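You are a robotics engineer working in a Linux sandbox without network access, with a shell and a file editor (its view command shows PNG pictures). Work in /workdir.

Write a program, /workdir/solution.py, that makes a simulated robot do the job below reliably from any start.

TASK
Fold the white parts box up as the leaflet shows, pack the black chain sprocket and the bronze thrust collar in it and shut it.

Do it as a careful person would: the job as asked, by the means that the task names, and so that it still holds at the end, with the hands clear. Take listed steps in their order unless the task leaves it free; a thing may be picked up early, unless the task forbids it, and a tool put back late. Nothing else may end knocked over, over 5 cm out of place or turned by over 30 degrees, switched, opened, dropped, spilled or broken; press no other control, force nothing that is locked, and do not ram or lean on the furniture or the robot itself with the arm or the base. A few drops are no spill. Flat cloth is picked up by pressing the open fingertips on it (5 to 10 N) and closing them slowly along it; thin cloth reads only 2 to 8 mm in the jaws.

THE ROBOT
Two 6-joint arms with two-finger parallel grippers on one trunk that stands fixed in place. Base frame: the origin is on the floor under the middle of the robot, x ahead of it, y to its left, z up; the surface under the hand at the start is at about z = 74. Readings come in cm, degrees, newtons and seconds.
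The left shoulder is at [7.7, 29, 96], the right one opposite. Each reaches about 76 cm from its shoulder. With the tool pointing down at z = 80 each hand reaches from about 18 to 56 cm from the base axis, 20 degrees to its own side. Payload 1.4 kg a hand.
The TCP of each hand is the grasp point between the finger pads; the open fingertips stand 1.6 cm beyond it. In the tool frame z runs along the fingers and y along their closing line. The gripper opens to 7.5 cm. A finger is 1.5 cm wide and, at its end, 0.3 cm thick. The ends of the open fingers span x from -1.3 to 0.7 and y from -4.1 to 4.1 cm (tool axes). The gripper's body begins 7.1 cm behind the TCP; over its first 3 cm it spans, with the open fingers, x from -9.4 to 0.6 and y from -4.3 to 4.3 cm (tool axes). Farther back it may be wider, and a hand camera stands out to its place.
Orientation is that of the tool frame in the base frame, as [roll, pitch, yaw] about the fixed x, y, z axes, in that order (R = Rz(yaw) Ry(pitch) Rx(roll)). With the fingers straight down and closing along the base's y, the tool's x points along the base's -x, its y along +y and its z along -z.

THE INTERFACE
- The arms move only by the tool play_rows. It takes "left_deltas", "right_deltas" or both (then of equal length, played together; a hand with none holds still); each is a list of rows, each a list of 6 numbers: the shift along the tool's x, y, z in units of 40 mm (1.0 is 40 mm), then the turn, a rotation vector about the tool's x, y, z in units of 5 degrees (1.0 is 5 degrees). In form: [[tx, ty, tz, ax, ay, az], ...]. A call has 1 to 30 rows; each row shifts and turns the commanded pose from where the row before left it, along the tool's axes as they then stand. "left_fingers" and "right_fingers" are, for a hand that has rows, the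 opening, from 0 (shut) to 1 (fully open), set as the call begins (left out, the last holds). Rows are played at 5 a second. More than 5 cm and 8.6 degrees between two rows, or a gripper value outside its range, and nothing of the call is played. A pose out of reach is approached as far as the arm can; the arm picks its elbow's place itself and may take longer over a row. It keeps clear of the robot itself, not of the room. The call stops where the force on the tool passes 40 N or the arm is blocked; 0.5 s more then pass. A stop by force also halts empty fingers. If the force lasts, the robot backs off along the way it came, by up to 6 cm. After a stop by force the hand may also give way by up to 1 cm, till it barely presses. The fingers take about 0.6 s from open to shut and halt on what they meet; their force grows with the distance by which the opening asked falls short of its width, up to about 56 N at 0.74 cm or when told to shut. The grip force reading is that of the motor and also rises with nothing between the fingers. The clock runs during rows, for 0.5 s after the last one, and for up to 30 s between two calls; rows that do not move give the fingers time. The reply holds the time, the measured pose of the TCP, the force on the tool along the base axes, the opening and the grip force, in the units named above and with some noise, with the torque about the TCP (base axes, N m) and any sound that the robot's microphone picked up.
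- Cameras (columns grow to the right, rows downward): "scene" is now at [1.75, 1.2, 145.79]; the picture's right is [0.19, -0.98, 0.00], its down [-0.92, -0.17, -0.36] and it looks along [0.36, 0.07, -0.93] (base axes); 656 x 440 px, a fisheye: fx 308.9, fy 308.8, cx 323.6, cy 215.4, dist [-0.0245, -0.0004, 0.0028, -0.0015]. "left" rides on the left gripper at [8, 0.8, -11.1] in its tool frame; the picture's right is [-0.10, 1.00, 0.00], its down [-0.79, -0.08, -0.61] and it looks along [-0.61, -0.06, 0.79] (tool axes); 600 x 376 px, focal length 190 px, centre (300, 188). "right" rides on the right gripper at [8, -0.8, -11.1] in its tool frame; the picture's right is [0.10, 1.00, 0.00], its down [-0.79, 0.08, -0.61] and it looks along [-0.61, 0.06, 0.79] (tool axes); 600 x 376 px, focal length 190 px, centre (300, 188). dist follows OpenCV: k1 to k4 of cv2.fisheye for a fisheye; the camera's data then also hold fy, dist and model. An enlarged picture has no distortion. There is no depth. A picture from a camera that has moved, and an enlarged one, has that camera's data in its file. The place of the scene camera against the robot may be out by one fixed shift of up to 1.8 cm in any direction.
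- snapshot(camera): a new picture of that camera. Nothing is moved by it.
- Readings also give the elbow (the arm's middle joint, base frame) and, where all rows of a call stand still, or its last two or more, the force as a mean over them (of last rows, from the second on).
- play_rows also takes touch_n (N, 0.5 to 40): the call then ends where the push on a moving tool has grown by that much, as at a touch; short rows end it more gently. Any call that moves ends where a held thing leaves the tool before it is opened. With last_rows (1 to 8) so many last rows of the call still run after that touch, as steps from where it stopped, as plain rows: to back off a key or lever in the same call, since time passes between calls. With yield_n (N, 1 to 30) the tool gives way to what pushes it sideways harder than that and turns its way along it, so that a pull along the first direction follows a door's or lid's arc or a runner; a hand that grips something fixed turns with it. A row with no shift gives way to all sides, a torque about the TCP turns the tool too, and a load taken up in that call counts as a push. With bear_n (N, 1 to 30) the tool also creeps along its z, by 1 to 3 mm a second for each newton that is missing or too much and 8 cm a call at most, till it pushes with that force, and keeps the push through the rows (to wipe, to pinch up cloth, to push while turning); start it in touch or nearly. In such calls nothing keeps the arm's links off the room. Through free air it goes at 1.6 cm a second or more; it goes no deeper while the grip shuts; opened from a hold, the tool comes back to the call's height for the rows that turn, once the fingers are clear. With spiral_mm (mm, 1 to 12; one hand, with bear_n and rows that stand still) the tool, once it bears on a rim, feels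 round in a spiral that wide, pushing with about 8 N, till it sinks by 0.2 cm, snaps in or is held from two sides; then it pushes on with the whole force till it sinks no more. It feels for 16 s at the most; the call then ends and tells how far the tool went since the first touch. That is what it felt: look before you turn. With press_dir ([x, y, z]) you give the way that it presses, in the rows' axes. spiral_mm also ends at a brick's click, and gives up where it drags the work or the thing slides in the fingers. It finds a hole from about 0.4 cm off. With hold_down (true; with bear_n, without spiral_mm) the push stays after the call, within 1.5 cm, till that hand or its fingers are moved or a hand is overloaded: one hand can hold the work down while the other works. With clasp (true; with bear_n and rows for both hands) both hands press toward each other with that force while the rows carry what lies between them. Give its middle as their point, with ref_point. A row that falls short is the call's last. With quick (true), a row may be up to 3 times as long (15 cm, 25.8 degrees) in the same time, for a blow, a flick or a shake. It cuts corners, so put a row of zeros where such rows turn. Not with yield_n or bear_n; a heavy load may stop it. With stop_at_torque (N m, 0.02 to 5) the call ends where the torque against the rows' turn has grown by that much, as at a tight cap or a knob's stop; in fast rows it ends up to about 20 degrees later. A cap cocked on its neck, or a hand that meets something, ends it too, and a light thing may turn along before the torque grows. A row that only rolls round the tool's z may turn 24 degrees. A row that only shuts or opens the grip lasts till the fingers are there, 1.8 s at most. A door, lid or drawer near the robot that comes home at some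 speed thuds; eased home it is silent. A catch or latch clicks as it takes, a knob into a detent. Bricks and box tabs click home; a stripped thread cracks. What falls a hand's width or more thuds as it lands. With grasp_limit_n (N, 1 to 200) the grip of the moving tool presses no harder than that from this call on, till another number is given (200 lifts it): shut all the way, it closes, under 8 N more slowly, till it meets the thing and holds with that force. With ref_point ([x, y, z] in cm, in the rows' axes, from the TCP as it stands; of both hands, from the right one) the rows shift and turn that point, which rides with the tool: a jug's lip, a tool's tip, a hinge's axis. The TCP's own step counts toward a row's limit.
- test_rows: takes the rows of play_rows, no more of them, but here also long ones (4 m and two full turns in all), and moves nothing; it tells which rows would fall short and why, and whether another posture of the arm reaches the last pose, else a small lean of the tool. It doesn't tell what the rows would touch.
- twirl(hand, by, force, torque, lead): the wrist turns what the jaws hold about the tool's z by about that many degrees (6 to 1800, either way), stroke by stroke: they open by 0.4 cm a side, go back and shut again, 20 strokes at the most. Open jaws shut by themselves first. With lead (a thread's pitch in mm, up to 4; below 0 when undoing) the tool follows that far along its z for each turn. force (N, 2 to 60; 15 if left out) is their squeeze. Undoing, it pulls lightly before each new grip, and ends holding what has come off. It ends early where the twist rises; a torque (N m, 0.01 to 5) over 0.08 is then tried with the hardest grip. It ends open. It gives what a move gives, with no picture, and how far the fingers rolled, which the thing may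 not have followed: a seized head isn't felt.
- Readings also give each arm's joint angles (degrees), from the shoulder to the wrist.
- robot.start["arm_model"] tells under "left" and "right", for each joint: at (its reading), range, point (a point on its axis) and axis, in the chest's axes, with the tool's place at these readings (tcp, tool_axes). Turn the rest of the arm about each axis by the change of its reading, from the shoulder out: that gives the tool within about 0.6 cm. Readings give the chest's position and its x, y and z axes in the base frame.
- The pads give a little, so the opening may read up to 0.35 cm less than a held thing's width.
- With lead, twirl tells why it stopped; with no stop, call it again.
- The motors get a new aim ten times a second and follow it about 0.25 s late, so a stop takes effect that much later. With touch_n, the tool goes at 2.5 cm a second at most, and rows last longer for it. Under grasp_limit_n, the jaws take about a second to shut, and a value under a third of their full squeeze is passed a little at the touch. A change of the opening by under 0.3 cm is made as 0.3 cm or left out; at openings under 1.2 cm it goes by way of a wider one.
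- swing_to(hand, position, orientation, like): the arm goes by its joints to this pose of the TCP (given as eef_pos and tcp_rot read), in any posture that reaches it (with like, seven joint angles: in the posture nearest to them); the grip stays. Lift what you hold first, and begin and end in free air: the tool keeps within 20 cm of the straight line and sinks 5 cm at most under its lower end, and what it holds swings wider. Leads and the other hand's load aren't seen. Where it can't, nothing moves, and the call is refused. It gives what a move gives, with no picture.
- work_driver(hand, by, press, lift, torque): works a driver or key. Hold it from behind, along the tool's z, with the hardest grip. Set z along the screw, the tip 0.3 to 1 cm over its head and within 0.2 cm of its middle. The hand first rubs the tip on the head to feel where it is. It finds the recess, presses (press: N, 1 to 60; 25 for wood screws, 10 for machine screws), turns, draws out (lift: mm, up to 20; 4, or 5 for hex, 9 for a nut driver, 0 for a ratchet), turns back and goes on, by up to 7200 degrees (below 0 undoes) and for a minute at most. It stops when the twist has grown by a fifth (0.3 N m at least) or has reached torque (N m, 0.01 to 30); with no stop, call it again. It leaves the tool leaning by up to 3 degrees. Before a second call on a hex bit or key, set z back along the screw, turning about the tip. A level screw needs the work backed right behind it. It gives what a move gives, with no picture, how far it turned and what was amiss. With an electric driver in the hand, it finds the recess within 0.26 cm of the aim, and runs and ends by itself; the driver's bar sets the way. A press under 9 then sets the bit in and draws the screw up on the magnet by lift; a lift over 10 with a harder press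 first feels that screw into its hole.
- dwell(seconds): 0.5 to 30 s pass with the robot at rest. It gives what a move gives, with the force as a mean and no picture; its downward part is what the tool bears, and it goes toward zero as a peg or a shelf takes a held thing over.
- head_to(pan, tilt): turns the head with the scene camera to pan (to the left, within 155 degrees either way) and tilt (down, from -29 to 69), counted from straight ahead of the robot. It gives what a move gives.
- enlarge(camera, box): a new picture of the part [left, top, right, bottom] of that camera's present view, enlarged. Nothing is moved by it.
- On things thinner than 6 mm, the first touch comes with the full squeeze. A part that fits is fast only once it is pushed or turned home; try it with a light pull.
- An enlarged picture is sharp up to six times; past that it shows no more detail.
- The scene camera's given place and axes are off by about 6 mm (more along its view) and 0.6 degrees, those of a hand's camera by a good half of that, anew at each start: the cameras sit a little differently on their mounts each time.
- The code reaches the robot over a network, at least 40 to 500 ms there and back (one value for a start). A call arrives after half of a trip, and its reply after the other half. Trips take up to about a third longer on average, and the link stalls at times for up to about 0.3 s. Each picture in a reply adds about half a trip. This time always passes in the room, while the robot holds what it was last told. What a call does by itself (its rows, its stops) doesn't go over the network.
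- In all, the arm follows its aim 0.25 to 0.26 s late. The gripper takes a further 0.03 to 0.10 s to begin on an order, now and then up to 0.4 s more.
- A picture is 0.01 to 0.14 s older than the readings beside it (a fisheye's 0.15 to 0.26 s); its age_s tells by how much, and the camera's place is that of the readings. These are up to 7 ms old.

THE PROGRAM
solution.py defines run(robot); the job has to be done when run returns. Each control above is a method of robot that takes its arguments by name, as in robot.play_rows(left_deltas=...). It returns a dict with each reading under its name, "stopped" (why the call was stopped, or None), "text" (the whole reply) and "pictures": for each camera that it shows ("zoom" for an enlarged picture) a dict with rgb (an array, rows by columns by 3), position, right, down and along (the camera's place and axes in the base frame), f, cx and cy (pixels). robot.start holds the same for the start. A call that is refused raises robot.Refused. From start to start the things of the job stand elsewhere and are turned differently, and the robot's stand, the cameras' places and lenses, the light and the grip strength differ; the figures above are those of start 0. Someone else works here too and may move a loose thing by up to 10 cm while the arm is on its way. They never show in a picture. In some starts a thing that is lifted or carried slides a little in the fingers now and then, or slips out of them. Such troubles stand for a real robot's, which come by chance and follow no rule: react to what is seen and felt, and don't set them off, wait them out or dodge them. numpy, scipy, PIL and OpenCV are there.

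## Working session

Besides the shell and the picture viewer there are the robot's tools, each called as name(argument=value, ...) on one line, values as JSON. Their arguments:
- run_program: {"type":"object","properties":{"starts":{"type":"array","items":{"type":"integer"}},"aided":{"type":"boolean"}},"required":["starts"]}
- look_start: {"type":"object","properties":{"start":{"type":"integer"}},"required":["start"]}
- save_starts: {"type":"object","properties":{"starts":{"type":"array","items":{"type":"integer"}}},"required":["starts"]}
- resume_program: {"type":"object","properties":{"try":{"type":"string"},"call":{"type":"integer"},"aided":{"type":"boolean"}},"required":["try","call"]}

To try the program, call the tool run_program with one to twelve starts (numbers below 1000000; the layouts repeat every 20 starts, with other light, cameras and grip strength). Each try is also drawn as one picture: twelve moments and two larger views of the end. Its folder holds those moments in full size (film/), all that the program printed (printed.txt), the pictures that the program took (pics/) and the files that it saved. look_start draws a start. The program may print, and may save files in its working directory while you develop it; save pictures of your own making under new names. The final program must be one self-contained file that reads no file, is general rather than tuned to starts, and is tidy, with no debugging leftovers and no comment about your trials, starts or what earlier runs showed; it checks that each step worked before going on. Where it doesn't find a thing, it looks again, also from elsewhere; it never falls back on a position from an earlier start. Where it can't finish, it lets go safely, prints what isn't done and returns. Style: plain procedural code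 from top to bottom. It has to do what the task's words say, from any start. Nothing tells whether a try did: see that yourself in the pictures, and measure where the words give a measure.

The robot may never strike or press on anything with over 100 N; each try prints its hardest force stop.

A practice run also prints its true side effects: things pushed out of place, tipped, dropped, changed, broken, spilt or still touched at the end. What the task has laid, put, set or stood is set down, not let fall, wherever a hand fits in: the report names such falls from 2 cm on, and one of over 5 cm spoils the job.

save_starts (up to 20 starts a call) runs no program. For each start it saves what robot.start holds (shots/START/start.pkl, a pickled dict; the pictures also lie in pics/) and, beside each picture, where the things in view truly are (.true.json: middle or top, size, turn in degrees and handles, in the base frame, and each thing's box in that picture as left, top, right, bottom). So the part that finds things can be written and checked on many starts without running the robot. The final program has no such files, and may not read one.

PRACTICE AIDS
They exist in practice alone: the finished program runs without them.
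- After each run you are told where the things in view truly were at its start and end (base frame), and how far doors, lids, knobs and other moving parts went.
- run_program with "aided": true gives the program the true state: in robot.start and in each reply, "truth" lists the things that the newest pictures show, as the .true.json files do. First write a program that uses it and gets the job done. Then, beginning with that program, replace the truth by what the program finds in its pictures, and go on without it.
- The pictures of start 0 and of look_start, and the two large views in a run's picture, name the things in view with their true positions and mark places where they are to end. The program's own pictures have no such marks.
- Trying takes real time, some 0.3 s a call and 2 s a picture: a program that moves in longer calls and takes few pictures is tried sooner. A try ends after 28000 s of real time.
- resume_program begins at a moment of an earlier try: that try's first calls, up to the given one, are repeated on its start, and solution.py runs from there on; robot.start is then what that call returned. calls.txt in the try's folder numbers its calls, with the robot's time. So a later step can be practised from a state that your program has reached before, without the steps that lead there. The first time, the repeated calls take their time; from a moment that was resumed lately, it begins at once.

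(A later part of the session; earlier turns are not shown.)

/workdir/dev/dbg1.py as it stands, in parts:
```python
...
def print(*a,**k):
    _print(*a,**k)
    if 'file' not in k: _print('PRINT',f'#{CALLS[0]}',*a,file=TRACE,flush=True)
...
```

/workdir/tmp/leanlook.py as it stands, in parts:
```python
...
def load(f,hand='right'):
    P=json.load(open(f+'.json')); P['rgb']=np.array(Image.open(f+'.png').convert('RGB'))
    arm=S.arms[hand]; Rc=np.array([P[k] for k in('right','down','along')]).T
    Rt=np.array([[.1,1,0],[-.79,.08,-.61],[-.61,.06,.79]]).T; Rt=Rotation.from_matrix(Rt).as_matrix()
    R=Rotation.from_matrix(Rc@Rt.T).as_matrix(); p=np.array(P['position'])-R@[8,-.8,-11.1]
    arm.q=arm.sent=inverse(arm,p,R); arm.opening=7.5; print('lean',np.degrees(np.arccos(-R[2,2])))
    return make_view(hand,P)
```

View /workdir/runs/002_start1/pics/003_zoom.png

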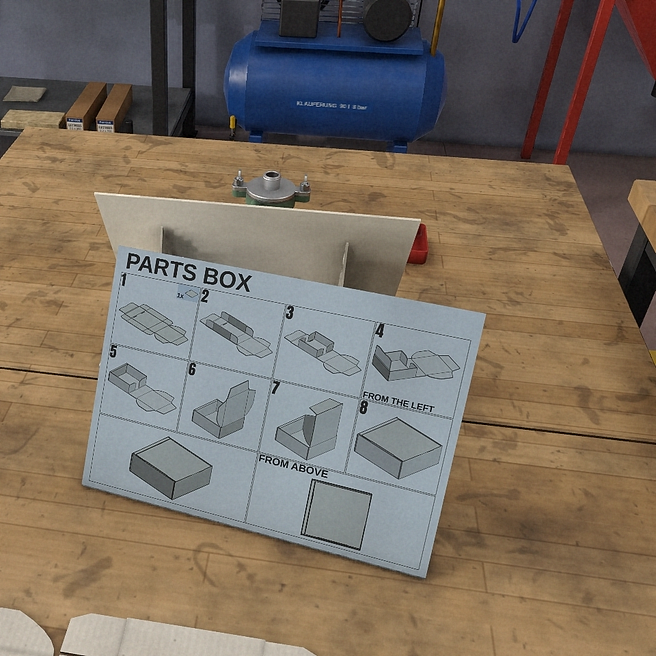

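```bash
cd /workdir && sed -n 1,294p src/d_vision.py; ls dev; cat dev/dbg0.py dev/dbg1.py
```

```text
# ---------------------------------------------------------------- seeing the box

APEX = np.array([0.6, 0.15, 1.6])  # the corner of a fingertip that the hand's camera sees
SLOP = np.radians([0.1, 0.1, 0.1, 0.25, 0.25, 0.25])  # the joints' play from one picture to the next


def make_view(name, picture):
    """A picture, its camera's data and the state of the arms as it was taken."""
    red, green, blue = np.moveaxis(picture["rgb"].astype(np.float32), 2, 0)
    return SimpleNamespace(
        name=name, rgb=picture["rgb"], dist=picture.get("dist"),
        white=cv2.GaussianBlur(np.maximum(np.minimum(green, blue) - 0.5 * red, 0), (0, 0), 0.6),
        f=np.array([picture["f"], picture.get("fy", picture["f"])]),
        centre=np.array([picture["cx"], picture["cy"]]) - 0.5,
        p=np.array(picture["position"], float),
        R=Rotation.from_matrix(np.array([picture[k] for k in ("right", "down", "along")]).T).as_matrix(),
        arms={arm.hand: (arm.q, arm.sent - arm.q, arm.opening) for arm in S.arms.values()})


def link_angles(arm, q, pull, x):
    """Where the links truly are when the motors read q and are pulled that far further."""
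    return q + x[MOUNT[arm.hand]][:6] + sag(arm, q) - BACKLASH * np.clip(pull, -0.03, 0.03)


def turning(axes, pivots):
    """Twists (turn, then shift of the origin) of rotations about these lines."""
    return np.c_[axes, np.cross(pivots, axes)]


def shifting(axes):
    return np.c_[0 * axes, axes]


def camera_pose(view, x):
    """The camera's true place and axes, and how each entry of the estimate would move it."""
    twists, mount = np.zeros((len(x), 6)), x[MOUNT[view.name]][-6:]
    if view.name == "scene":
        eye, axes, frame = view.p + mount[:3], matrix(mount[3:]) @ view.R, np.eye(3)
        twists[PLAY] = np.r_[shifting(frame) * 5, turning(frame, eye) * 0.05]
    else:
        arm, (q, pull, _) = S.arms[view.name], view.arms[view.name]
        _, _, p, R = forward(arm, q)
        points, joint_axes, tcp, frame = forward(arm, link_angles(arm, q, pull, x) + x[PLAY])
        eye = tcp + frame @ ((view.p - p) @ R + mount[:3])
        axes = frame @ matrix(mount[3:]) @ R.T @ view.R
        twists[PLAY] = twists[MOUNT[view.name]][:6] = turning(joint_axes, points)
    twists[MOUNT[view.name]][-6:] = np.r_[shifting(frame.T), turning(frame.T, eye)]
    return eye, axes, twists


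def project(view, eye, axes, points):
    x, y, z = np.moveaxis((points - eye) @ axes, -1, 0)
    if view.dist is None:
        scale = 1 / np.maximum(z, 0.1)
    else:
        r = np.maximum(np.hypot(x, y), 1e-9)
        t = np.arctan2(r, z)
        scale = t * np.polyval([*view.dist[::-1], 1], t * t) / r
    return np.stack([x * scale, y * scale], -1) * view.f + view.centre


def sample(image, pixels):
    return map_coordinates(image, [pixels[..., 1], pixels[..., 0]], order=1, mode="nearest")


def in_plain_view(view, x, eye, points, pixels):
    """Which points lie in the picture and are hidden by neither arm."""
    height, width = view.white.shape
    free = np.all((pixels > 4) & (pixels < [width - 5, height - 5]), -1) & ~behind_fingers(view, pixels)
    rays = (points - eye) / norm(points - eye)[..., None]
    for hand, (q, pull, opening) in view.arms.items():
        if hand != view.name:
            centres, radii = balls(S.arms[hand], link_angles(S.arms[hand], q, pull, x), opening)
            along = np.clip(rays @ (centres - eye).T, 0, norm(points - eye)[..., None])
            free &= np.all(norm(centres - eye) ** 2 - along ** 2 > (radii + 0.8) ** 2, -1)
    return free


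def behind_fingers(view, pixels):
    """Which pixels of a hand's camera its own gripper may fill."""
    rows, across = pixels[..., 1], abs(pixels[..., 0] - 300)
    if view.name == "scene":
        return np.zeros(rows.shape, bool)
    half_width = np.interp(rows, [150, 200, 240, 275, 376], [12, 38, 70, 125, 135])
    opening = view.arms[view.name][2]
    between = (rows < 238) & (across < 6.3 * opening - 8)
    return (rows > 150) & (across < half_width + 9 * opening) & ~between


def panels_on_rays(frames, eye, points, margin):
    """Whether another panel lies before, or behind, each rim point as seen from the eye."""
    before, behind = np.zeros((2, len(points)), bool)
    for k, (R, t) in enumerate(zip(*frames[:2])):
        start, rays = (eye - t) @ R, (points - eye) @ R
        reach = -start[2] / np.where(abs(rays[:, 2]) < 1e-6, 1e-6, rays[:, 2])
        outline = np.array(PANELS[NAMES[k]][3])
        sides = np.roll(outline, -1, axis=0) - outline
        outward = sides[:, ::-1] * [1, -1] / norm(sides)[:, None]
        beyond = (start + rays * reach[:, None])[:, :2] @ outward.T - (outline * outward).sum(1)
        hit = (beyond.max(1) < margin) & (EDGE_PANEL != k) & (reach > 0)
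        before |= hit & (reach < 1)
        behind |= hit & (reach >= 1)
    return before, behind


def edges_in_view(view, x, doubtful=()):
    """The rims that should show as steps from white to dark, but for those that doubtful creases move."""
    frames, (eye, axes, twists) = panel_frames(x), camera_pose(view, x)
    R = frames[0][EDGE_PANEL]
    points = np.einsum("nij,nj->ni", R, EDGE) + frames[1][EDGE_PANEL]
    outward, to_eye = np.einsum("nij,nj->ni", R, EDGE_OUT), (eye - points) / norm(eye - points)[:, None]
    face = R[:, :, 2] * np.sign(np.where(EDGE_FOLDED, (to_eye * R[:, :, 2]).sum(1), EDGE[:, 2]))[:, None]
    face_on, cut_on = (to_eye * face).sum(1), (to_eye * outward).sum(1)
    darkward = outward * face_on[:, None] - face * cut_on[:, None]
    rounded = points + 1.1 * HALF_CARD * darkward * (EDGE_FOLDED / norm(darkward))[:, None]
    pixels = project(view, eye, axes, points)
    slopes = np.stack([project(view, eye, axes, points + 0.01 * e) - pixels for e in np.eye(3)], -1) * 100
    along = np.einsum("nij,nj->ni", slopes, np.cross(face, outward))
    across = along[:, ::-1] * [1, -1] / (norm(along)[:, None] + 1e-9)
    across *= np.sign(np.einsum("ni,nij,nj->n", across, slopes, darkward))[:, None]
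    gradient = np.einsum("ni,nij->nj", across, slopes)
    cut_width = -2 * HALF_CARD * (gradient * face).sum(1)
    beside = 2.5 * gradient / (norm(gradient)[:, None] ** 2 + 1e-9)
    hidden = panels_on_rays(frames, eye, rounded, 0.15)[0]
    covered, backed = panels_on_rays(frames, eye, rounded + beside, 0.15)
    white = (face_on > 0.15) | panels_on_rays(frames, eye, points - beside, -0.15)[1]
    on_table = eye[0] + to_eye[:, 0] * (eye[2] - TABLE) / -np.maximum(to_eye[:, 2], 0.01) > S.table_edge + 2
    clear = ~hidden & ~covered & ~MOVES[:, [NAMES.index(name) for name in doubtful]].any(1)[EDGE_PANEL]
    lit = ~EDGE_FOLDED | (face[:, 2] > 0.5) | (points[:, 2] > TABLE + 5.4)
    outline = clear & (face_on > 0.15) & ~backed & on_table & lit
    seen = (outline | clear & white & (cut_width > 1.5) & ~EDGE_FOLDED) & ((points - eye) @ axes[:, 2] > 2)
    seen &= in_plain_view(view, x, eye, points, pixels)
    box = np.zeros_like(twists)
    box[:2], box[2:17] = shifting(np.eye(3)[:2]), turning(*frames[2:])
    wrench = np.c_[np.cross(points, gradient), gradient]
    jacobian = wrench @ (box - twists).T
    jacobian[:, CREASES] *= MOVES[EDGE_PANEL, 1:]
    glare = to_eye[:, 2] < 0.55  # the table behind these may shine as brightly as the card
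    return SimpleNamespace(seen=seen, glare=glare, outline=outline, points=points, outward=outward,
                           pixels=pixels, across=across, jacobian=jacobian)


def find_steps(view, pixels, across, reach):
    """The offset and height of the best step from white to dark within reach of each pixel."""
    half = max(2, int(reach / 2))
    offsets = np.arange(-2 * reach - half, 2 * reach + half + 1) * 0.5
    line, along = pixels[:, None] + across[:, None] * offsets[:, None], across[:, None, ::-1] * [1, -1]
    profiles = np.mean([sample(view.white, line + k * along) for k in (-2, 0, 2)], 0)
    kernel = np.r_[np.ones(half), 0, -np.ones(half)] / half
    steps = np.lib.stride_tricks.sliding_window_view(profiles, len(kernel), axis=1) @ kernel
    offsets = offsets[half:-half]
    best = np.clip((steps * (1 - 0.3 * (offsets / reach) ** 2)).argmax(1), 1, len(offsets) - 2)
    low, peak, high = (steps[np.arange(len(best)), best + k] for k in (-1, 0, 1))
    return offsets[best] + np.clip(0.25 * (low - high) / np.minimum(low - 2 * peak + high, -1e-6), -0.5, 0.5), peak


def fit(view, x, prior, covariance, reaches, doubtful=()):
    """Moves the estimate x until the edges lie on the picture's. Also tells which of them do."""
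    trust = np.linalg.inv(covariance)
    for reach in reaches:
        edges = edges_in_view(view, x, doubtful)
        offset, height = find_steps(view, edges.pixels, edges.across, reach)
        found = edges.seen & (height > max(8, 0.3 * np.percentile(np.r_[0, height[edges.seen]], 80)))
        J, change = edges.jacobian, np.zeros(len(x))
        for scale in np.maximum(0.5, reach * 0.5 * 0.7 ** np.arange(5)):
            weight = 0.15 * found / (1 + ((offset - J @ change) / scale) ** 2) ** 2 / scale ** 2
            information = (J.T * weight) @ J + trust
            change = np.linalg.solve(information, (J.T * weight) @ offset + trust @ (prior - x))
        x = x + change
    return x, np.linalg.inv(information), found | edges.seen & ~edges.glare, found & (abs(offset - J @ change) < 1)


def start_estimate(x, y, yaw):
    hand = np.r_[np.radians([2, 2, 2, 2.5, 2.5, 2.5]), 0.35, 0.3, 0.4, np.radians([0.4] * 3)]
    S.x = np.r_[x, y, yaw, np.zeros(50)]
    S.cov = np.diag(np.r_[2, 2, 0.05, [0.002] * 14, hand, hand, [1.2] * 3, [0.012] * 3, [1] * 6] ** 2)


def loosen(slots, spread):
    """Makes the estimate that much less sure of these entries."""
    S.cov[slots, slots] += np.diag(np.broadcast_to(np.square(spread), np.shape(S.x[slots])))


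def fingertip_pixel(view, expected):
    """The apex of the dark finger that points up the picture near this pixel, or None."""
    corner = np.round(expected).astype(int) - 16
    patch = view.rgb[corner[1]:corner[1] + 36, corner[0]:corner[0] + 33, 0].astype(np.float32)
    patch = cv2.GaussianBlur(cv2.resize(patch, None, fx=4, fy=4, interpolation=cv2.INTER_CUBIC), (0, 0), 2)
    finger, ground = np.percentile(patch[-8:], 10), np.median(patch)
    labels = cv2.connectedComponents((patch < (finger + ground) / 2).astype(np.uint8))[1]
    rows, columns = np.nonzero(labels == labels[-1, patch[-1].argmin()])
    widths = np.bincount(rows - rows.min(), minlength=13)
    if ground < 1.6 * finger or rows.min() < 4 or widths[6] < 14 or not 18 <= widths[12] <= 28:
        return None
    return corner + (np.array([columns[rows < rows.min() + 5].mean(), rows.min() - 0.5]) - 1.5) / 4


def fit_fingertips(view):
    """Places a hand's camera against its own fingertips."""
    arm, slots = S.arms[view.name], np.r_[MOUNT[view.name]][6:]
    _, _, p, R = forward(arm, link_angles(arm, *view.arms[arm.hand][:2], S.x) + S.x[PLAY])
    for side in (-1, 1):
        tip = p + R @ (APEX * [1, side, 1] + [0, side * arm.opening / 2, 0])
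        expected, *moved = [project(view, *camera_pose(view, x)[:2], tip)
                            for x in [S.x, *(S.x + 1e-4 * np.eye(len(S.x))[slots])]]
        found = fingertip_pixel(view, expected)
        if found is not None:
            J = np.zeros((2, len(S.x)))
            J[:, slots] = (moved - expected).T / 1e-4
            gain = S.cov @ J.T @ np.linalg.inv(J @ S.cov @ J.T + 0.7 ** 2 * np.eye(2))
            S.x, S.cov = S.x + gain @ (found - expected), S.cov - gain @ J @ S.cov


def search_pose(view, x, shift, turn, step, doubtful=()):
    """Tries the box in all places this near to x; gives the one where its outline shows best."""
    edges, (eye, axes, _) = edges_in_view(view, x, doubtful), camera_pose(view, x)
    chosen = np.nonzero(edges.outline & ((EDGE_PANEL > 0) | (step < 0.6)))[0][::2]
    rim = edges.points[chosen] - [*x[:2], 0]
    outward = edges.outward[chosen] * np.where(EDGE_PANEL[chosen] > 0, 0.8 * step, 0.24)[:, None]
    rows, columns = np.indices(view.white.shape)
    light = np.pad(np.log(view.white + 5), 1, constant_values=np.nan)
    light[1:-1, 1:-1][behind_fingers(view, np.stack([columns, rows], -1))] = np.nan
    steps = np.arange(-(shift // step), shift // step + 1) * step
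    places = np.stack(np.meshgrid(steps, steps, [0]), -1).reshape(-1, 1, 3)
    best, pose = -np.inf, x[POSE]
    for yaw in np.arange(-(turn // (3 * step)), turn // (3 * step) + 1) * 3 * step:
        sides = []
        for side in (-1.3, 1):
            points = (rim + side * outward) @ spin(2, np.radians(yaw)).T + places + [*x[:2], 0]
            pixels = np.clip(project(view, eye, axes, points) + 1.5, 0, np.array(light.shape[::-1]) - 1).astype(int)
            sides.append(light[pixels[..., 1], pixels[..., 0]])
        score = np.nansum(np.clip(sides[0] - sides[1], -0.2, 0.4) - 0.1, 1) - 0.05 * norm(places[:, 0])
        if score.max() - 0.01 * abs(yaw) > best:
            best, pose = score.max() - 0.01 * abs(yaw), x[POSE] + places[score.argmax(), 0] + [0, 0, np.radians(yaw)]
    return np.r_[pose, x[3:]]


def search_angles(view, x, ranges):
    """Tries these creases at all angles in their ranges; gives the estimate where the edges show best."""
    grid = list(product(*[np.linspace(low, high, int((high - low) / 3) + 1) for low, high in ranges.values()]))
    trials, heights = np.tile(x, (len(grid), 1)), []
    trials[:, [SLOT[name] for name in ranges]] = np.radians(grid)
    for trial in trials:
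        edges = edges_in_view(view, trial)
        offset, height = find_steps(view, edges.pixels[edges.seen], edges.across[edges.seen], 3)
        heights.append(height * np.exp(-(offset / 2.5) ** 2))
    full = 0.7 * np.percentile(np.concatenate(heights + [[15]]), 90)
    scores = [np.sum(np.clip(height / full, 0, 1) - 0.4) for height in heights]
    return trials[np.argmax(scores - 1.5 * abs(trials - x).sum(1))]


def forget(slots, spread):
    S.cov[slots] = S.cov[:, slots] = 0
    loosen(slots, spread)


def match(view, creases, cov, roughly):
    """A new estimate that suits the picture, with the share of the edges that it finds."""
    x, prior, cov = S.x.copy(), S.x.copy(), cov.copy()
    if roughly:
        x = fit(view, search_pose(view, x, 6, 9, 0.75), prior, cov, (16, 12))[0]
    elif cov[0, 0] > 0.5:
        x = search_pose(view, x, min(5, 2 * cov[0, 0] ** 0.5), 100 * cov[2, 2] ** 0.5, 0.5, creases)
    x = fit(view, x, prior, cov, (9, 5, 3), creases)[0]
    for wall in dict.fromkeys(lineage(name)[-2] for name in creases):
        x = search_angles(view, x, {name: creases[name] for name in creases if wall in lineage(name)})
    for slot in map(SLOT.get, creases):
        prior[slot] = x[slot]
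        cov[slot] = cov[:, slot] = 0
        cov[slot, slot] = 0.01
    x, cov, seen, good = fit(view, x, prior, cov, (4, 3, 2))
    return SimpleNamespace(x=x, cov=cov, good=good, share=good.sum() / max(seen.sum(), 50))


def see(view, creases, roughly=False):
    """Updates the estimate from a picture; creases gives ranges for those whose angles are in doubt."""
    S.x[PLAY] = 0
    forget(PLAY, SLOP)
    loosen(CREASES, 0.02 * (S.x[CREASES] > 0.1))
    best = match(view, creases, S.cov, roughly)
    if best.share < 0.8:
        loosen(PLAY, 5 * SLOP)
        unmoved = S.cov.copy()
        loosen(POSE, [1.5, 1.5, 0.07])
        for cov, enough in ((S.cov, 0.8), (unmoved, 0.6)):
            if best.share < enough:
                best = max(best, match(view, creases, cov, roughly), key=lambda found: found.share)
    lid = np.degrees(best.x[SLOT["back"]] + best.x[SLOT["lid"]])
    if best.share < (np.interp(lid, [120, 175], [0.55, 0.3]) if angle("front") > 45 else 0.68):  # folded, it shows less
        return False
    S.x, S.cov, S.good, S.share = best.x, best.cov, best.good, best.share
    return True
col.py
dbg0.py
dbg1.py
k0.py
k1.py
v0.py
x0.py
import pickle, time, json
np.set_printoptions(precision=2, suppress=True, linewidth=200)
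def overlay(view,x,good=None,k=2):
    e=edges_in_view(view,x); im=cv2.resize(view.rgb[:,:,::-1],None,fx=k,fy=k,interpolation=cv2.INTER_CUBIC)
    for i in np.where(e.seen)[0]:
        cv2.circle(im,tuple(((e.pixels[i]+0.5)*k*4-2).round().astype(int).tolist()),5,(0,200,0) if good is None or good[i] else (0,0,255),-1,shift=2)
    return im
import sys, base64, zlib
LOG=[]; CALLS=[0]
class Counting:
    def __init__(s,r): s.r=r; s.Refused=r.Refused; s.start=r.start
    def __getattr__(s,n):
        def f(**k):
            CALLS[0]+=1; r=getattr(s.r,n)(**k)
            if 'truth' in r: S.truth={t['name']:t for t in r['truth']}
            return r
        return f
_read=read
def read(reply):
    for l in reply['text'].split('\n'):
        if not l.startswith(('left_','right_','chest','head','time_s','left joints','right joints','stops so far')): trace('  >>',l[:200])
    S.time=reply['time_s']; S.grip={h:reply[h+'_gripper_force'] for h in HANDS}
    if 'out of reach' in reply['text']: trace('SHORT ROW')
    return _read(reply)
TN={'front':'front wall','top':'wall top','inner':'inner wall','back':'back wall','lid':'lid','flap':'lid flap'}
for s,a in ((-1,'left'),(1,'right')):
    TN['side',s]=a+' side'; TN['wing',s]=a+' lid wing'; TN['ear',s,-1]=a+' front ear'; TN['ear',s,1]=a+' back ear'
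def short(n): return n if isinstance(n,str) else n[0][0]+''.join('-+'[k>0] for k in n[1:])
def true_x():
    x=S.x.copy(); T=getattr(S,'truth',{}); b=T.get('white parts box')
    for n,t in TN.items():
        if 'white parts box '+t in T: x[SLOT[n]]=np.radians(T['white parts box '+t]['now'])
    if b: x[:3]=b['centre'][0],b['centre'][1],np.radians(b['yaw'])
    else:
        _,_,ax,pv=panel_frames(np.r_[0,0,0,x[3:]])
        for n in ('back','front','lid','inner','flap'):
            t=T.get('white parts box '+TN[n])
            if t:
                k=NAMES.index(n); x[2]=np.arctan2(t['axis'][1],t['axis'][0])-np.arctan2(ax[k][1],ax[k][0]); x[:2]=t['pivot'][:2]-(spin(2,x[2])@pv[k])[:2]; break
    if x[SLOT['front']]<0.8 and 'white parts box wall top' in T and 'white parts box inner wall' in T: x[SLOT['inner']]+=x[SLOT['top']]; x[SLOT['top']]=0
    x[2]=S.x[2]+(x[2]-S.x[2]+np.pi)%(2*np.pi)-np.pi
    return x
def state():
    T=getattr(S,'truth',{}); b=T.get('white parts box')
    return ' '.join(f"{short(n)}={T['white parts box '+t]['now']:.0f}" for n,t in TN.items() if 'white parts box '+t in T and abs(T['white parts box '+t]['now'])>1.5)+(f" B{b['centre']},{b['yaw']:.0f},{b['tilt']}" if b else '')
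TRACE=open('trace.txt','w')
def trace(*a): print(*a,file=TRACE,flush=True)
def say(tag,out=False):
    trace('==',f'{S.time:.0f} #{CALLS[0]}',tag,state())
    if out: print(f'{S.time:.0f} #{CALLS[0]}',tag,state())
def savelog(): pickle.dump((S.arms,LOG,S.table_edge),open('log.pkl','wb'))
def parts_state(arm):
    T=getattr(S,'truth',{}); return f"tip {pose_at(arm,arm.q)[0].round(1)} est {np.round(S.parts,1).tolist()} "+' '.join(f"{k[:3]}{T[k]['centre']}t{T[k].get('tilt')}" for k in ('black chain sprocket','bronze thrust collar') if k in T)
_play=play
def play(arm,aims,**k):
    try: r=None; _play(arm,aims,**k); r=True
    except Failed as e: r=False; err=e
    f=sys._getframe(1)
    while f.f_code.co_name in('move','glide','<listcomp>'): f=f.f_back
    at=k.get('at',TIP); aim=(pose_at(arm,arm.aim,at)[0]-[S.x[0],S.x[1],TABLE])@spin(2,S.x[2])
    trace(f'#{CALLS[0]} {f.f_code.co_name}:{f.f_lineno-f.f_code.co_firstlineno}',arm.hand[0],aim.round(1),'d',(where(arm,at)-aim).round(1),'F',(arm.felt@spin(2,S.x[2])).round(),f'op {arm.opening:.2f} g {S.grip[arm.hand]:.0f}','' if r else 'STOP',state() if f.f_code.co_name not in('take','convey','steer','set_down') else parts_state(arm))
    if not r: raise err
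_see=see
def see(view,creases,roughly=False):
    x0,c0=S.x.copy(),S.cov.copy(); t=time.time(); ok=_see(view,creases,roughly); xt=true_x(); d=S.x-xt; LOG.append((view,x0.copy(),c0.copy(),creases,xt,roughly))
    wrong={short(n):round(float(np.degrees(d[SLOT[n]])),1) for n in NAMES[1:] if abs(d[SLOT[n]])>0.035}
    msg=f"  look {len(LOG)-1} #{CALLS[0]} {view.name[0]} ok={ok} {S.good.sum() if ok else 0}/{S.share if ok else 0:.2f} dpose {d[:2].round(1)} {np.degrees(d[2]):.1f} {wrong} {time.time()-t:.1f}s "+state(); trace(msg)
    if AIDED and (not ok and S.cov[0,0]>2.2 or ok and  (norm(d[:2])>3 or abs(d[2])>0.08 or abs(np.delete(d,[SLOT['top'],SLOT['inner']])[3:15]).max()>0.15)):
        trace('VISION RESET'); S.x,S.cov=x0,c0; S.x[:17]=xt[:17]; S.x[:2]+=getattr(S,'off',0); S.x[PLAY]=0; forget(POSE,[.3,.3,.02]); forget(CREASES,.02); forget(PLAY,0.003)
        S.x,S.cov,_,S.good=fit(view,S.x,S.x,S.cov,(8,5,3,2)); S.share=0; return True
    if ok: S.off=d[:2]
    return ok
AIDED=True; RETRY=False; SCENE_TAGS=(); SCENES=[]
def keep_scene():
    v=overview(10,62); SCENES.append((v,S.x.copy(),S.cov.copy(),true_x(),list(S.parts),S.table_edge,S.table_end,S.leaflet)); pickle.dump((S.arms,SCENES),open('scenes.pkl','wb'))
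_print=print
def print(*a,**k):
    _print(*a,**k)
    if 'file' not in k: _print('PRINT',f'#{CALLS[0]}',*a,file=TRACE,flush=True)
def wrap(name):
    f=globals()[name]
    def g(*a,**k):
        r=f(*a,**k); say(name+' '+' '.join(short(x.name) + ' '+x.arm.hand[0] if hasattr(x,'name') and hasattr(x,'arm') else str(np.round(x,1)) for x in a if hasattr(x,'name') or isinstance(x,(int,float,np.ndarray)))); return r
    globals()[name]=g
for n in 'drag carry pick_up prise bend press_over fold_ear roll_front let_go pack lift_lid swing_lid tuck_flap press_home shut_lid'.split():
    if n in globals(): wrap(n)
def zoom(cen=(0,0,3),size=110):
    if not hasattr(S,'scene'): S.scene=make_view('scene',S.robot.snapshot(camera='scene')['pictures']['scene'])
    q=project(S.scene,S.scene.p,S.scene.R,to_room(cen,np.eye(3))[0])
    S.robot.enlarge(camera='scene',box=[int(q[0]-size/2),int(q[1]-size/2),int(q[0]+size/2),int(q[1]+size/2)])
def checkpoint(tag):
    keep={k:v for k,v in vars(S).items() if k not in('robot','scene','seen','way','heard','next_steps')}
    pickle.dump((keep,CALLS[0]),open(f'ck_{tag}.pkl','wb')); say('CHECKPOINT '+tag); savelog()
def restore(robot,blob):
    keep,CALLS[0]=pickle.loads(zlib.decompress(base64.b64decode(blob))); vars(S).update(keep); S.robot=Counting(robot); S.way=None; S.heard=''; S.next_steps=[]; read(robot.start)
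    for a in S.arms.values(): a.loaded=False
    S.parts=[getattr(p,'place',p) for p in S.parts if not getattr(p,'packed',False)]
def begin(robot):
    global T0; T0=time.time()
    try:
        get_ready(Counting(robot))
        for arm in S.arms.values(): attempt(calibrate,arm)
        P=[S.truth[k]['centre'][:2] for k in ('black chain sprocket','bronze thrust collar') if k in getattr(S,'truth',{})]
        trace('room',S.table_edge,S.table_end,S.leaflet.foot,S.leaflet.half_width,S.leaflet.axes[:,0],S.parts,P)
        for h in HANDS: trace("mount",S.x[MOUNT[h]][6:9],np.degrees(S.x[MOUNT[h]][9:]),np.degrees(S.x[MOUNT[h]][:6]))
        attempt(put_aside); trace('parts',S.parts); checkpoint('0')
    finally: savelog()
def resync(robot, blob, call):
    restore(robot, blob); CALLS[0] = call; S.next_steps=[]
    read(robot.start)
    for arm in S.arms.values():
        p, R = forward(arm, arm.q)[2:]
        swing(arm, inverse(arm, p + [0, 0, 1], R))
    S.robot.snapshot(camera='scene'); read(S.robot.dwell(seconds=0.5)); S.x[:17] = true_x()[:17]
def do_steps(first=0,last=99):
    steps=list_steps()
    try:
        for k,(_,do,ways,*goal) in enumerate(steps):
            if first<=k<last:
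                S.next_steps=[step[2] for step in steps[k+1:] if step[2]]
                if RETRY: attempt(do,ways,*goal)
                else: do(ways,*goal)
                S.next_steps=[]
                if k+1 in SCENE_TAGS: keep_scene()
                checkpoint(str(k+1))
    finally: savelog()

def finish(body):
    try: body()
    except Failed as e: print('FAILED',e)
    with suppress(Failed): let_go(); keep_scene()
    say('end',True); print('real',round(time.time()-T0))
T0=time.time()
```

```bash
cd /workdir && cat dry.py ck.py tr.sh tmp/all.sh tmp/run_all.py tmp/run_from.py; cat mont.py; python3 - <<'E'
import pickle
s=pickle.load(open('shots/0/start.pkl','rb'))
print(s['arm_model']['left']['range'], s['arm_model']['right']['range'])
E
nproc; ls runs | sed 's/_start.*//' | uniq -c | tail -25; ls runs/09[4-9]*/ck_* runs/10*/ck_* 2>/dev/null | sed 's/\/ck.*//' | uniq -c
```

```text
# offline dry run: usage dry.py START [steps-expression]; ideal robot, no vision
import sys,json,pickle,glob,time,traceback
src=''.join(open(f).read() for f in sorted(glob.glob('src/[a-y]_*.py'))); exec(compile(src,'SRC','exec'))
np.set_printoptions(precision=1,suppress=True,linewidth=200)
n=int(sys.argv[1]); st=pickle.load(open(f'shots/{n}/start.pkl','rb')); T={}
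for c in ['scene','left','right']:
    for t in json.load(open(f'shots/{n}/pics/000_{c}.true.json'))['things']: T[t['name']]=t
LAY=[(39,14.9,6),(43.1,10.2,0),(40.1,18.2,12),(38.8,12.5,9),(31.2,20.8,-15),(38.7,28.8,0),(39.1,4.6,0),(43.4,20.4,14),(30,4,19),(32.4,17.6,30),(40.4,20.8,7),(28.4,18.3,-17),(40.9,16.2,-27),(39.6,19.6,-4),(32.9,12.2,-37),(31.9,14.1,25),(41.6,17.3,23),(30.7,15.1,-17),(28.8,29.9,-160),(33.8,5.4,-4)]
S.arms={h:make_arm(st,h) for h in HANDS}; read(dict(st,stopped=None)); x,y,a=LAY[n]; start_estimate(x,y,np.radians(a)); S.safe_height=8; S.next_steps=[]
try: R=json.load(open('tmp/room.json'))[str(n)]
except Exception: R=dict(edge=min(25,x-8),foot=[{0:65,8:48,6:51}.get(n,57),25],yaw=-90,parts=[T[k]['centre'][:2] for k in ('black chain sprocket','bronze thrust collar') if k in T])
S.table_edge=R['edge']; S.table_end=R['end']; S.leaflet=SimpleNamespace(foot=np.array([*R['foot'],TABLE]),axes=spin(2,np.radians(R['yaw']+90))@spin(1,np.radians(15))@spin(2,-np.pi/2),half_width=22)
S.parts=[np.array(p) for p in R['parts']]
CLOCK=[0,0]; LAST=[None]
def panel_gap(c,r):
    turns,shifts=panel_frames(S.x)[:2]; out={}
    for k,nm in enumerate(NAMES):
        if abs(turns[k][2,2])>.99 and shifts[k][2]<TABLE+.5 and turns[k][2,2]>0: continue
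        p=(c-shifts[k])@turns[k]; o=np.array(PANELS[nm][3]); s=np.roll(o,-1,0)-o; w=s[:,::-1]*[1,-1]/norm(s)[:,None]
        b=np.maximum((p[...,:2]@w.T-(o*w).sum(1)).max(-1),0); out[nm]=(np.hypot(b,p[...,2])-r-.15).min()
    return out
def play(arm,aims,opening=None,force=None,at=TIP,**o):
    if opening is not None: arm.opening=max(opening,.2)
    S.heard='click'
    if opening==0 and o.get('grasp_limit_n')==12: arm.opening=6.7
    Q=np.array(aims); Qt=Q+sag(arm,Q); c,r=balls(arm,Qt,arm.opening); c2,r2=balls(other(arm),other(arm).aim,other(arm).opening)
    w=[(norm(c[:,:,None]-c2)-r[:,None]-r2).min(),(room_gap(c)-r).min(),slack(arm,Q).min(),(c[:,2:,2]-r[2:]).min()-TABLE]
    f=sys._getframe(1)
    while f.f_code.co_name in('move','glide','<listcomp>','pin','touch_down','travel','rise','park'): f=f.f_back
    mine=f.f_locals.get('way',f.f_locals.get('work')); nm=getattr(mine,'name',None)
    skip=[k for k in NAMES if nm in lineage(k) or k in lineage(nm)[:3]*(nm in('inner','lid','flap','back'))] if nm and mine.arm is arm else []
    hit={k:round(float(g),1) for k,g in panel_gap(c,r).items() if g<0 and k not in skip and f.f_code.co_name not in('drag','carry')}
    hit={k:g for k,g in hit.items() if not (f.f_code.co_name in('roll_over','snap_tabs') and k[0]=='ear' and k[2]<0)}
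    if w[0]<4.5 or w[1]<.7 or w[2]<1 or w[3]<0 or hit: print('  TIGHT',f.f_code.co_name,f.f_lineno-f.f_code.co_firstlineno,arm.hand[0],'arms/room/joint/table',np.round(w,1),hit)
    arm.aim=arm.sent=arm.q=Q[-1]; CLOCK[0]+=0.2*len(Q)+0.8*(1+(len(Q)-1)//30); CLOCK[1]+=1; return True
def look(arm): CLOCK[0]+=.6; S.doubt={}
S.doubt={}; S.way=None
def picture(c): return None
def find_discs(v,xs,ys): return [np.array([xs.mean(),ys.mean()])]
def see(*a,**k): return True
def parts_inside(v): return [np.array([-2.9,0,0])]*(2-len(S.parts))*int(angle('back')<40)
def fit_fingertips(v): pass
def convey(arm,poses,**o): arm.opening=2.8; move(arm,poses,**o)
def wrap(name):
    f=globals()[name]
    def g(*a,**k):
        t=time.time(); r=f(*a,**k)
        if name in('drag','carry'): print(' ',name,a[0].arm.hand[0],'to',S.x[:2],np.degrees(S.x[2]).round())
        elif name=='station': LAST[0]=r; CLOCK[0]+=time.time()-t
        else: print(f'{CLOCK[0]:.0f}s {CLOCK[1]}',name,getattr(a[0][0],'name','') if a else '',LAST[0] and LAST[0].arm.hand[0],f'cpu {time.time()-t:.1f}')
        return r
    globals()[name]=g
for k in 'drag carry station fold_flap fold_ear roll_front pack shut_lid'.split():
    if k in globals(): wrap(k)
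_pick_up=pick_up
def pick_up(work,tilt):
    _pick_up(work,tilt); S.x[SLOT[work.name]]=np.radians(20)
def watch_lid(way,**r):
    return lid_slope()+(20 if getattr(S,'tucked',0) and lid_slope()<158 else 0)
_push_flap=push_flap
def push_flap(*a): _push_flap(*a); S.tucked=1
_prise=prise
def prise(work,most):
    a=angle(work.name); _prise(work,most)
    S.x[SLOT[work.name]]=np.radians(18 if work.name=='inner' else 24 if a<5 else 62 if most<120 else 70)
def why(ways,box):
    box=np.array([[box[0],box[1],np.radians(box[2])]]); turn,shift=spin(2,box[0,2]),np.r_[box[0,:2],TABLE]
    for way in sorted(ways,key=lambda w:-margins(w,box)[0])[:4]:
        out=[]; B=[]
        for arm,poses,op in way.poses:
            p,R=map(np.array,zip(*poses)); q=aims_for(arm,p@turn.T+shift,turn@R); sl=slack(arm,q); k=sl.argmin(); room=np.degrees(np.minimum(q[k]-arm.limits[:,0],arm.limits[:,1]-q[k]))
            c,r=balls(arm,q,op); B.append(c); out.append(f'{arm.hand[0]} slack {sl.min():.0f}@{k} J{room.argmin()+1 if room.min()<=sl.min()+.01 else "str"} room {(room_gap(c)-r).min():.1f}')
        if len(B)==2: g=(norm(B[0][:,:,None]-B[1][:,None])-r[:,None]-r).min((1,2)); out.append(f'gap {g}')
        print('   ',*out)
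def survey(ways):
    boxes=np.stack(np.meshgrid(np.arange(26,47,1.5),np.arange(-12,36,3.),np.radians(np.arange(-48,49,8))),-1).reshape(-1,3); P,S.parts=S.parts,[]; boxes=boxes[blank_margins(boxes)>.7]; S.parts=P
    m=np.max([margins(w,boxes) for w in ways],0); o=m.argmax(); print('  n>1',(m>1).sum(),'of',len(m),'best',boxes[o,:2],np.degrees(boxes[o,2]).round(),m[o].round(1)); return boxes,m
def zoom(*a): pass
checkpoint=zoom
for arm in S.arms.values(): arm.aim=arm.sent=arm.q=parked(arm,0); arm.adrift=False; arm.force=np.zeros(3); arm.lag=np.zeros(6)
for arm in S.arms.values(): calibrate(arm)
put_aside(); print('parts',[np.round(p).tolist() for p in R['parts']],[p.round().tolist() for p in S.parts],round(CLOCK[0]))
exec(sys.argv[2] if len(sys.argv)>2 else open('tmp/steps.py').read())
# usage: ck.py RUN:START:tag ...  -> prints BLOBS (time -> blob) for embedding
import sys,glob,zlib,base64,pickle
out={}
for a in sys.argv[1:]:
    r,s,t=a.split(':'); f=glob.glob(f'runs/{int(r):03d}_*start{s}*/**/ck_{t}.pkl',recursive=True)
    f=[x for x in f if f'start{s}/' in x or f'start{s}_' in x][0]; b=open(f,'rb').read(); keep,call=pickle.loads(b)
    out[keep['time']]=base64.b64encode(zlib.compress(b)); print('call',call,f,file=sys.stderr)
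print('BLOBS=%r'%out); print("def pick(robot): return BLOBS[min(BLOBS,key=lambda t:abs(t-robot.start['time_s']))]")
#!/bin/bash
# tr.sh RUN START FROM TO  : trace lines between call numbers
awk -v a=$3 -v b=$4 '{ if (match($0,/#[0-9]+/)) n=substr($0,RSTART+1,RLENGTH-1)+0; if (n>=a && n<=b) print }' runs/$(printf %03d $1)_start$2/trace.txt | sed 's/  */ /g; s/\[ /[/g; s/ \]/]/g; s/\. / /g; s/\.\]/]/g' | cut -c1-${5:-170}
#!/bin/bash
cd /workdir; seq ${1:-0} ${2:-19} | xargs -P2 -I{} sh -c 'python3 dry.py {} > tmp/dry_{}.txt 2>&1'
for n in $(seq ${1:-0} ${2:-19}); do echo "$n: drags $(grep -c ' drag ' tmp/dry_$n.txt) carries $(grep -c ' carry ' tmp/dry_$n.txt) | $(tail -1 tmp/dry_$n.txt)"; grep TIGHT tmp/dry_$n.txt | grep -v "hold_blank 3\|roll_front\|push_flap\|raise_front" | sort | uniq | head -4; done
def run(robot):
    global RETRY, AIDED
    RETRY=True; AIDED=False
    finish(lambda:(begin(robot),do_steps(0,99)))
def run(robot):
    def body():
        restore(robot,pick(robot)); do_steps(FIRST)
    finish(body)
import sys,glob,cv2,numpy as np
# usage: mont.py run pattern [first:last] [cols] [width]
d=sorted(glob.glob(f'runs/{int(sys.argv[1]):03d}_*'))[0]; fs=sorted(glob.glob(f'{d}/pics/*{sys.argv[2]}*.png'),key=lambda f:int(f.split('/')[-1].split('_')[0]))
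if len(sys.argv)>3: fs=eval(f'fs[{sys.argv[3]}]') if ':' in sys.argv[3] else [fs[int(i)] for i in sys.argv[3].split(',')]
cols=int(sys.argv[4]) if len(sys.argv)>4 else 3; W=int(sys.argv[5]) if len(sys.argv)>5 else 440
ims=[]
for f in fs:
    im=cv2.imread(f); im=cv2.resize(im,(W,int(W*im.shape[0]/im.shape[1])),interpolation=cv2.INTER_AREA); im=(255*(im/255.)**0.8).astype(np.uint8)
    cv2.putText(im,f.split('/')[-1][:-4],(4,14),0,.5,(0,255,255)); ims.append(im)
rows=[]
for i in range(0,len(ims),cols):
    r=ims[i:i+cols];H=max(x.shape[0] for x in r); r=[cv2.copyMakeBorder(x,0,H-x.shape[0],0,0,0) for x in r]; r+=[r[0]*0]*(cols-len(r)); rows.append(np.hstack(r))
cv2.imwrite('tmp/a.png',np.vstack(rows)); print(len(fs))
[[-148.0, 173.0], [-88.0, 118.0], [0.0, 0.0], [2.0, 175.0], [-88.0, 88.0], [2.0, 178.0], [-118.0, 118.0]] [[-148.0, 173.0], [-88.0, 118.0], [0.0, 0.0], [2.0, 175.0], [-88.0, 88.0], [2.0, 178.0], [-118.0, 118.0]]
2
      1 085
      1 086
     12 087
      1 088
      1 089
      1 090
      1 091
      1 092
      1 093
     12 094
      8 095
      1 096
      1 097
     12 098
      1 099
      1 100
      1 101
      1 102
     12 103
      1 104
     12 105
      1 106
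      1 107
      1 108
     12 109
     15 runs/095_start51
     15 runs/095_start52
     15 runs/095_start53
     15 runs/095_start54
     15 runs/095_start55
     15 runs/095_start56
     15 runs/095_start65
     15 runs/095_start71
      2 runs/097_start65
     14 runs/098_start100
     14 runs/098_start101
     14 runs/098_start103
     14 runs/098_start106
     14 runs/098_start107
     14 runs/098_start108
     14 runs/098_start109
     14 runs/098_start39
     14 runs/098_start57
     14 runs/098_start59
     14 runs/098_start62
     14 runs/098_start64
      2 runs/104_start118
     14 runs/106_start126
```

```bash
cd /workdir && python3 - <<'E'
import json
t=json.load(open('shots/0/pics/000_scene.true.json'))
t=t if isinstance(t,list) else t.get('things',t)
for x in t:
    if 'box' in x['name']: print({k:v for k,v in x.items() if k not in('box',)})
E
cat tmp/room.json | head -c 2500
```

```text
{'name': 'white parts box', 'centre': [39.0, 14.9, 74.1], 'size': [15.3, 15.3, 0.3], 'yaw': 6.0, 'tilt': 0, 'foot_top_z': [74.0, 74.3]}
{'name': 'white parts box inside', 'top': [39.0, 15.1, 74.3], 'size': [12.6, 11.6], 'yaw': 6.0}
{'name': 'white parts box left side', 'centre': [28.7, 13.7, 74.1], 'moves': 'turns', 'axis': [-0.11, 0.99, 0.0], 'pivot': [31.4, 14.0, 74.1], 'now': -0.0, 'shut_open': [90.0, 0.0]}
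{'name': 'white parts box inner wall', 'centre': [40.9, -1.6, 74.1], 'handles': [[41.1, -3.5, 74.1]], 'moves': 'turns', 'axis': [-0.99, -0.11, 0.0], 'pivot': [40.6, 1.1, 74.1], 'now': -0.0, 'shut_open': [90.0, 0.0]}
{'name': 'white parts box left front ear', 'centre': [29.8, 3.5, 74.1], 'handles': [[31.2, 1.4, 74.1]], 'moves': 'turns', 'axis': [-0.99, -0.11, 0.0], 'pivot': [29.4, 6.5, 74.1], 'now': -0.0, 'shut_open': [90.0, 0.0]}
{'name': 'white parts box wall top', 'centre': [40.5, 1.5, 74.1], 'moves': 'turns', 'axis': [-0.99, -0.11, 0.0], 'pivot': [40.5, 1.8, 74.1], 'now': -0.0, 'shut_open': [90.0, 0.0]}
{'name': 'white parts box left back ear', 'centre': [27.6, 23.9, 74.1], 'handles': [[28.4, 26.3, 74.1]], 'moves': 'turns', 'axis': [0.99, 0.11, 0.0], 'pivot': [27.8, 21.0, 74.1], 'now': 0.0, 'shut_open': [90.0, 0.0]}
{'name': 'white parts box front wall', 'centre': [40.2, 4.5, 74.1], 'moves': 'turns', 'axis': [-0.99, -0.11, 0.0], 'pivot': [39.9, 7.3, 74.1], 'now': -0.0, 'shut_open': [90.0, 0.0]}
{'name': 'white parts box back wall', 'centre': [37.9, 25.3, 74.1], 'moves': 'turns', 'axis': [0.99, 0.11, 0.0], 'pivot': [38.2, 22.5, 74.1], 'now': -0.0, 'shut_open': [90.0, 0.0]}
{'name': 'white parts box right side', 'centre': [49.4, 16.0, 74.1], 'moves': 'turns', 'axis': [0.11, -0.99, 0.0], 'pivot': [46.6, 15.7, 74.1], 'now': -0.0, 'shut_open': [90.0, 0.0]}
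{'name': 'white parts box right front ear', 'centre': [50.5, 5.8, 74.1], 'handles': [[50.3, 3.6, 74.1]], 'moves': 'turns', 'axis': [-0.99, -0.11, 0.0], 'pivot': [50.3, 8.8, 74.1], 'now': -0.0, 'shut_open': [90.0, 0.0]}
{'name': 'white parts box left lid wing', 'centre': [27.5, 34.4, 74.1], 'handles': [[25.6, 35.5, 74.1]], 'moves': 'turns', 'axis': [-0.11, 0.99, 0.0], 'pivot': [29.6, 34.3, 74.1], 'now': 0.0, 'shut_open': [90.0, 0.0]}
{'name': 'white parts box right back ear', 'centre': [48.2, 26.2, 74.1], 'handles': [[47.6, 28.4, 74.1]], 'moves': 'turns', 'axis': [0.99, 0.11, 0.0], 'pivot': [48.6, 23.3, 74.1], 'now': 0.0, 'shut_open': [90.0, 0.0]}
{'name': 'white parts box lid', 'centre': [36.8, 35.1, 74.1], 'moves': 'turns', 'axis': [0.99, 0.11, 0.0], 'pivot': [37.6, 28.0, 74.1], 'now': 0.0, 'shut_open': [90.0, 0.0]}
{"0": {"edge": 24.0, "end": -39.5, "foot": [67, 26], "yaw": -88, "parts": [[40.5, -20.7], [61.5, -8.5]]}, "1": {"edge": 23.5, "end": -50.0, "foot": [71, 5], "yaw": -98, "parts": [[53.2, -16.7], [38.2, -13.8]]}, "2": {"edge": 23.5, "end": -40.0, "foot": [69, 25], "yaw": -84, "parts": [[61.0, -10.1], [41.4, -17.6]]}, "3": {"edge": 21.0, "end": -39.0, "foot": [60, 22], "yaw": -91, "parts": [[24.8, -1.0], [42.0, -20.7]]}, "4": {"edge": 20.0, "end": -29.5, "foot": [55, 42], "yaw": -90, "parts": [[46.9, -11.2], [56.2, 1.5]]}, "5": {"edge": 18.0, "end": -34.5, "foot": [60, 36], "yaw": -90, "parts": [[41.0, 1.5], [30.7, -0.3]]}, "6": {"edge": 17.5, "end": -49.5, "foot": [53, 18], "yaw": -87, "parts": [[34.1, -24.8], [52.1, -18.4]]}, "7": {"edge": 19.5, "end": -39.5, "foot": [66, 18], "yaw": -99, "parts": [[38.4, -17.7], [50.3, -17.9]]}, "8": {"edge": 20.0, "end": -34.0, "foot": [50, 28], "yaw": -81, "parts": [[55.1, -3.4], [24.6, -20.1]]}, "9": {"edge": 20.0, "end":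 -33.5, "foot": [64, 36], "yaw": -110, "parts": [[61.4, -4.3], [49.8, -3.9]]}, "10": {"edge": 24.0, "end": -39.5, "foot": [66, 22], "yaw": -96, "parts": [[46.7, -24.2], [60.4, -11.3]]}, "11": {"edge": 20.0, "end": -39.0, "foot": [60, 32], "yaw": -90, "parts": [[36.8, -6.4], [27.3, -12.2]]}, "12": {"edge": 25.0, "end": -39.0, "foot": [68, 16], "yaw": -81, "parts": [[37.1, -7.8], [54.0, -16.6]]}, "13": {"edge": 19.0, "end": -40.25, "foot": [61, 12], "yaw": -87, "parts": [[48.2, -5.5], [44.9, -15.3]]}, "14": {"edge": 18.5, "end": -38.5, "foot": [62, 14], "yaw": -100, "parts": [[24.3, -14.6], [48.2, -5.2]]}, "15": {"edge": 19.0, "end": -39.0, "foot": [57, 22], "yaw": -81, "parts": [[29.7, -11.8], [47.4, -9.5]]}, "16": {"edge": 19.5, "end": -44.0, "foot": [66, 20], "yaw": -81, "parts": [[39.6, -10.8], [55.8, -18.2]]}, "17": {"edge": 19.0, "end": -39.0, "foot": [58, 22], "yaw": -83, "parts": [[26.0, -8.8], [57.7, -8.1]]}, "18": {"edge": 19.5, "end": -35.0, "foot": [60, 22], "yaw": -79, "parts": [[38.2, -8.7], [50.9, -7.2]]}, "19": {"edge": 20.5, "end": -43.5, "foot": [59, 17], "yaw": -94, "parts": [[60.6, -13.6], [48.9, -15.0]]}}
```

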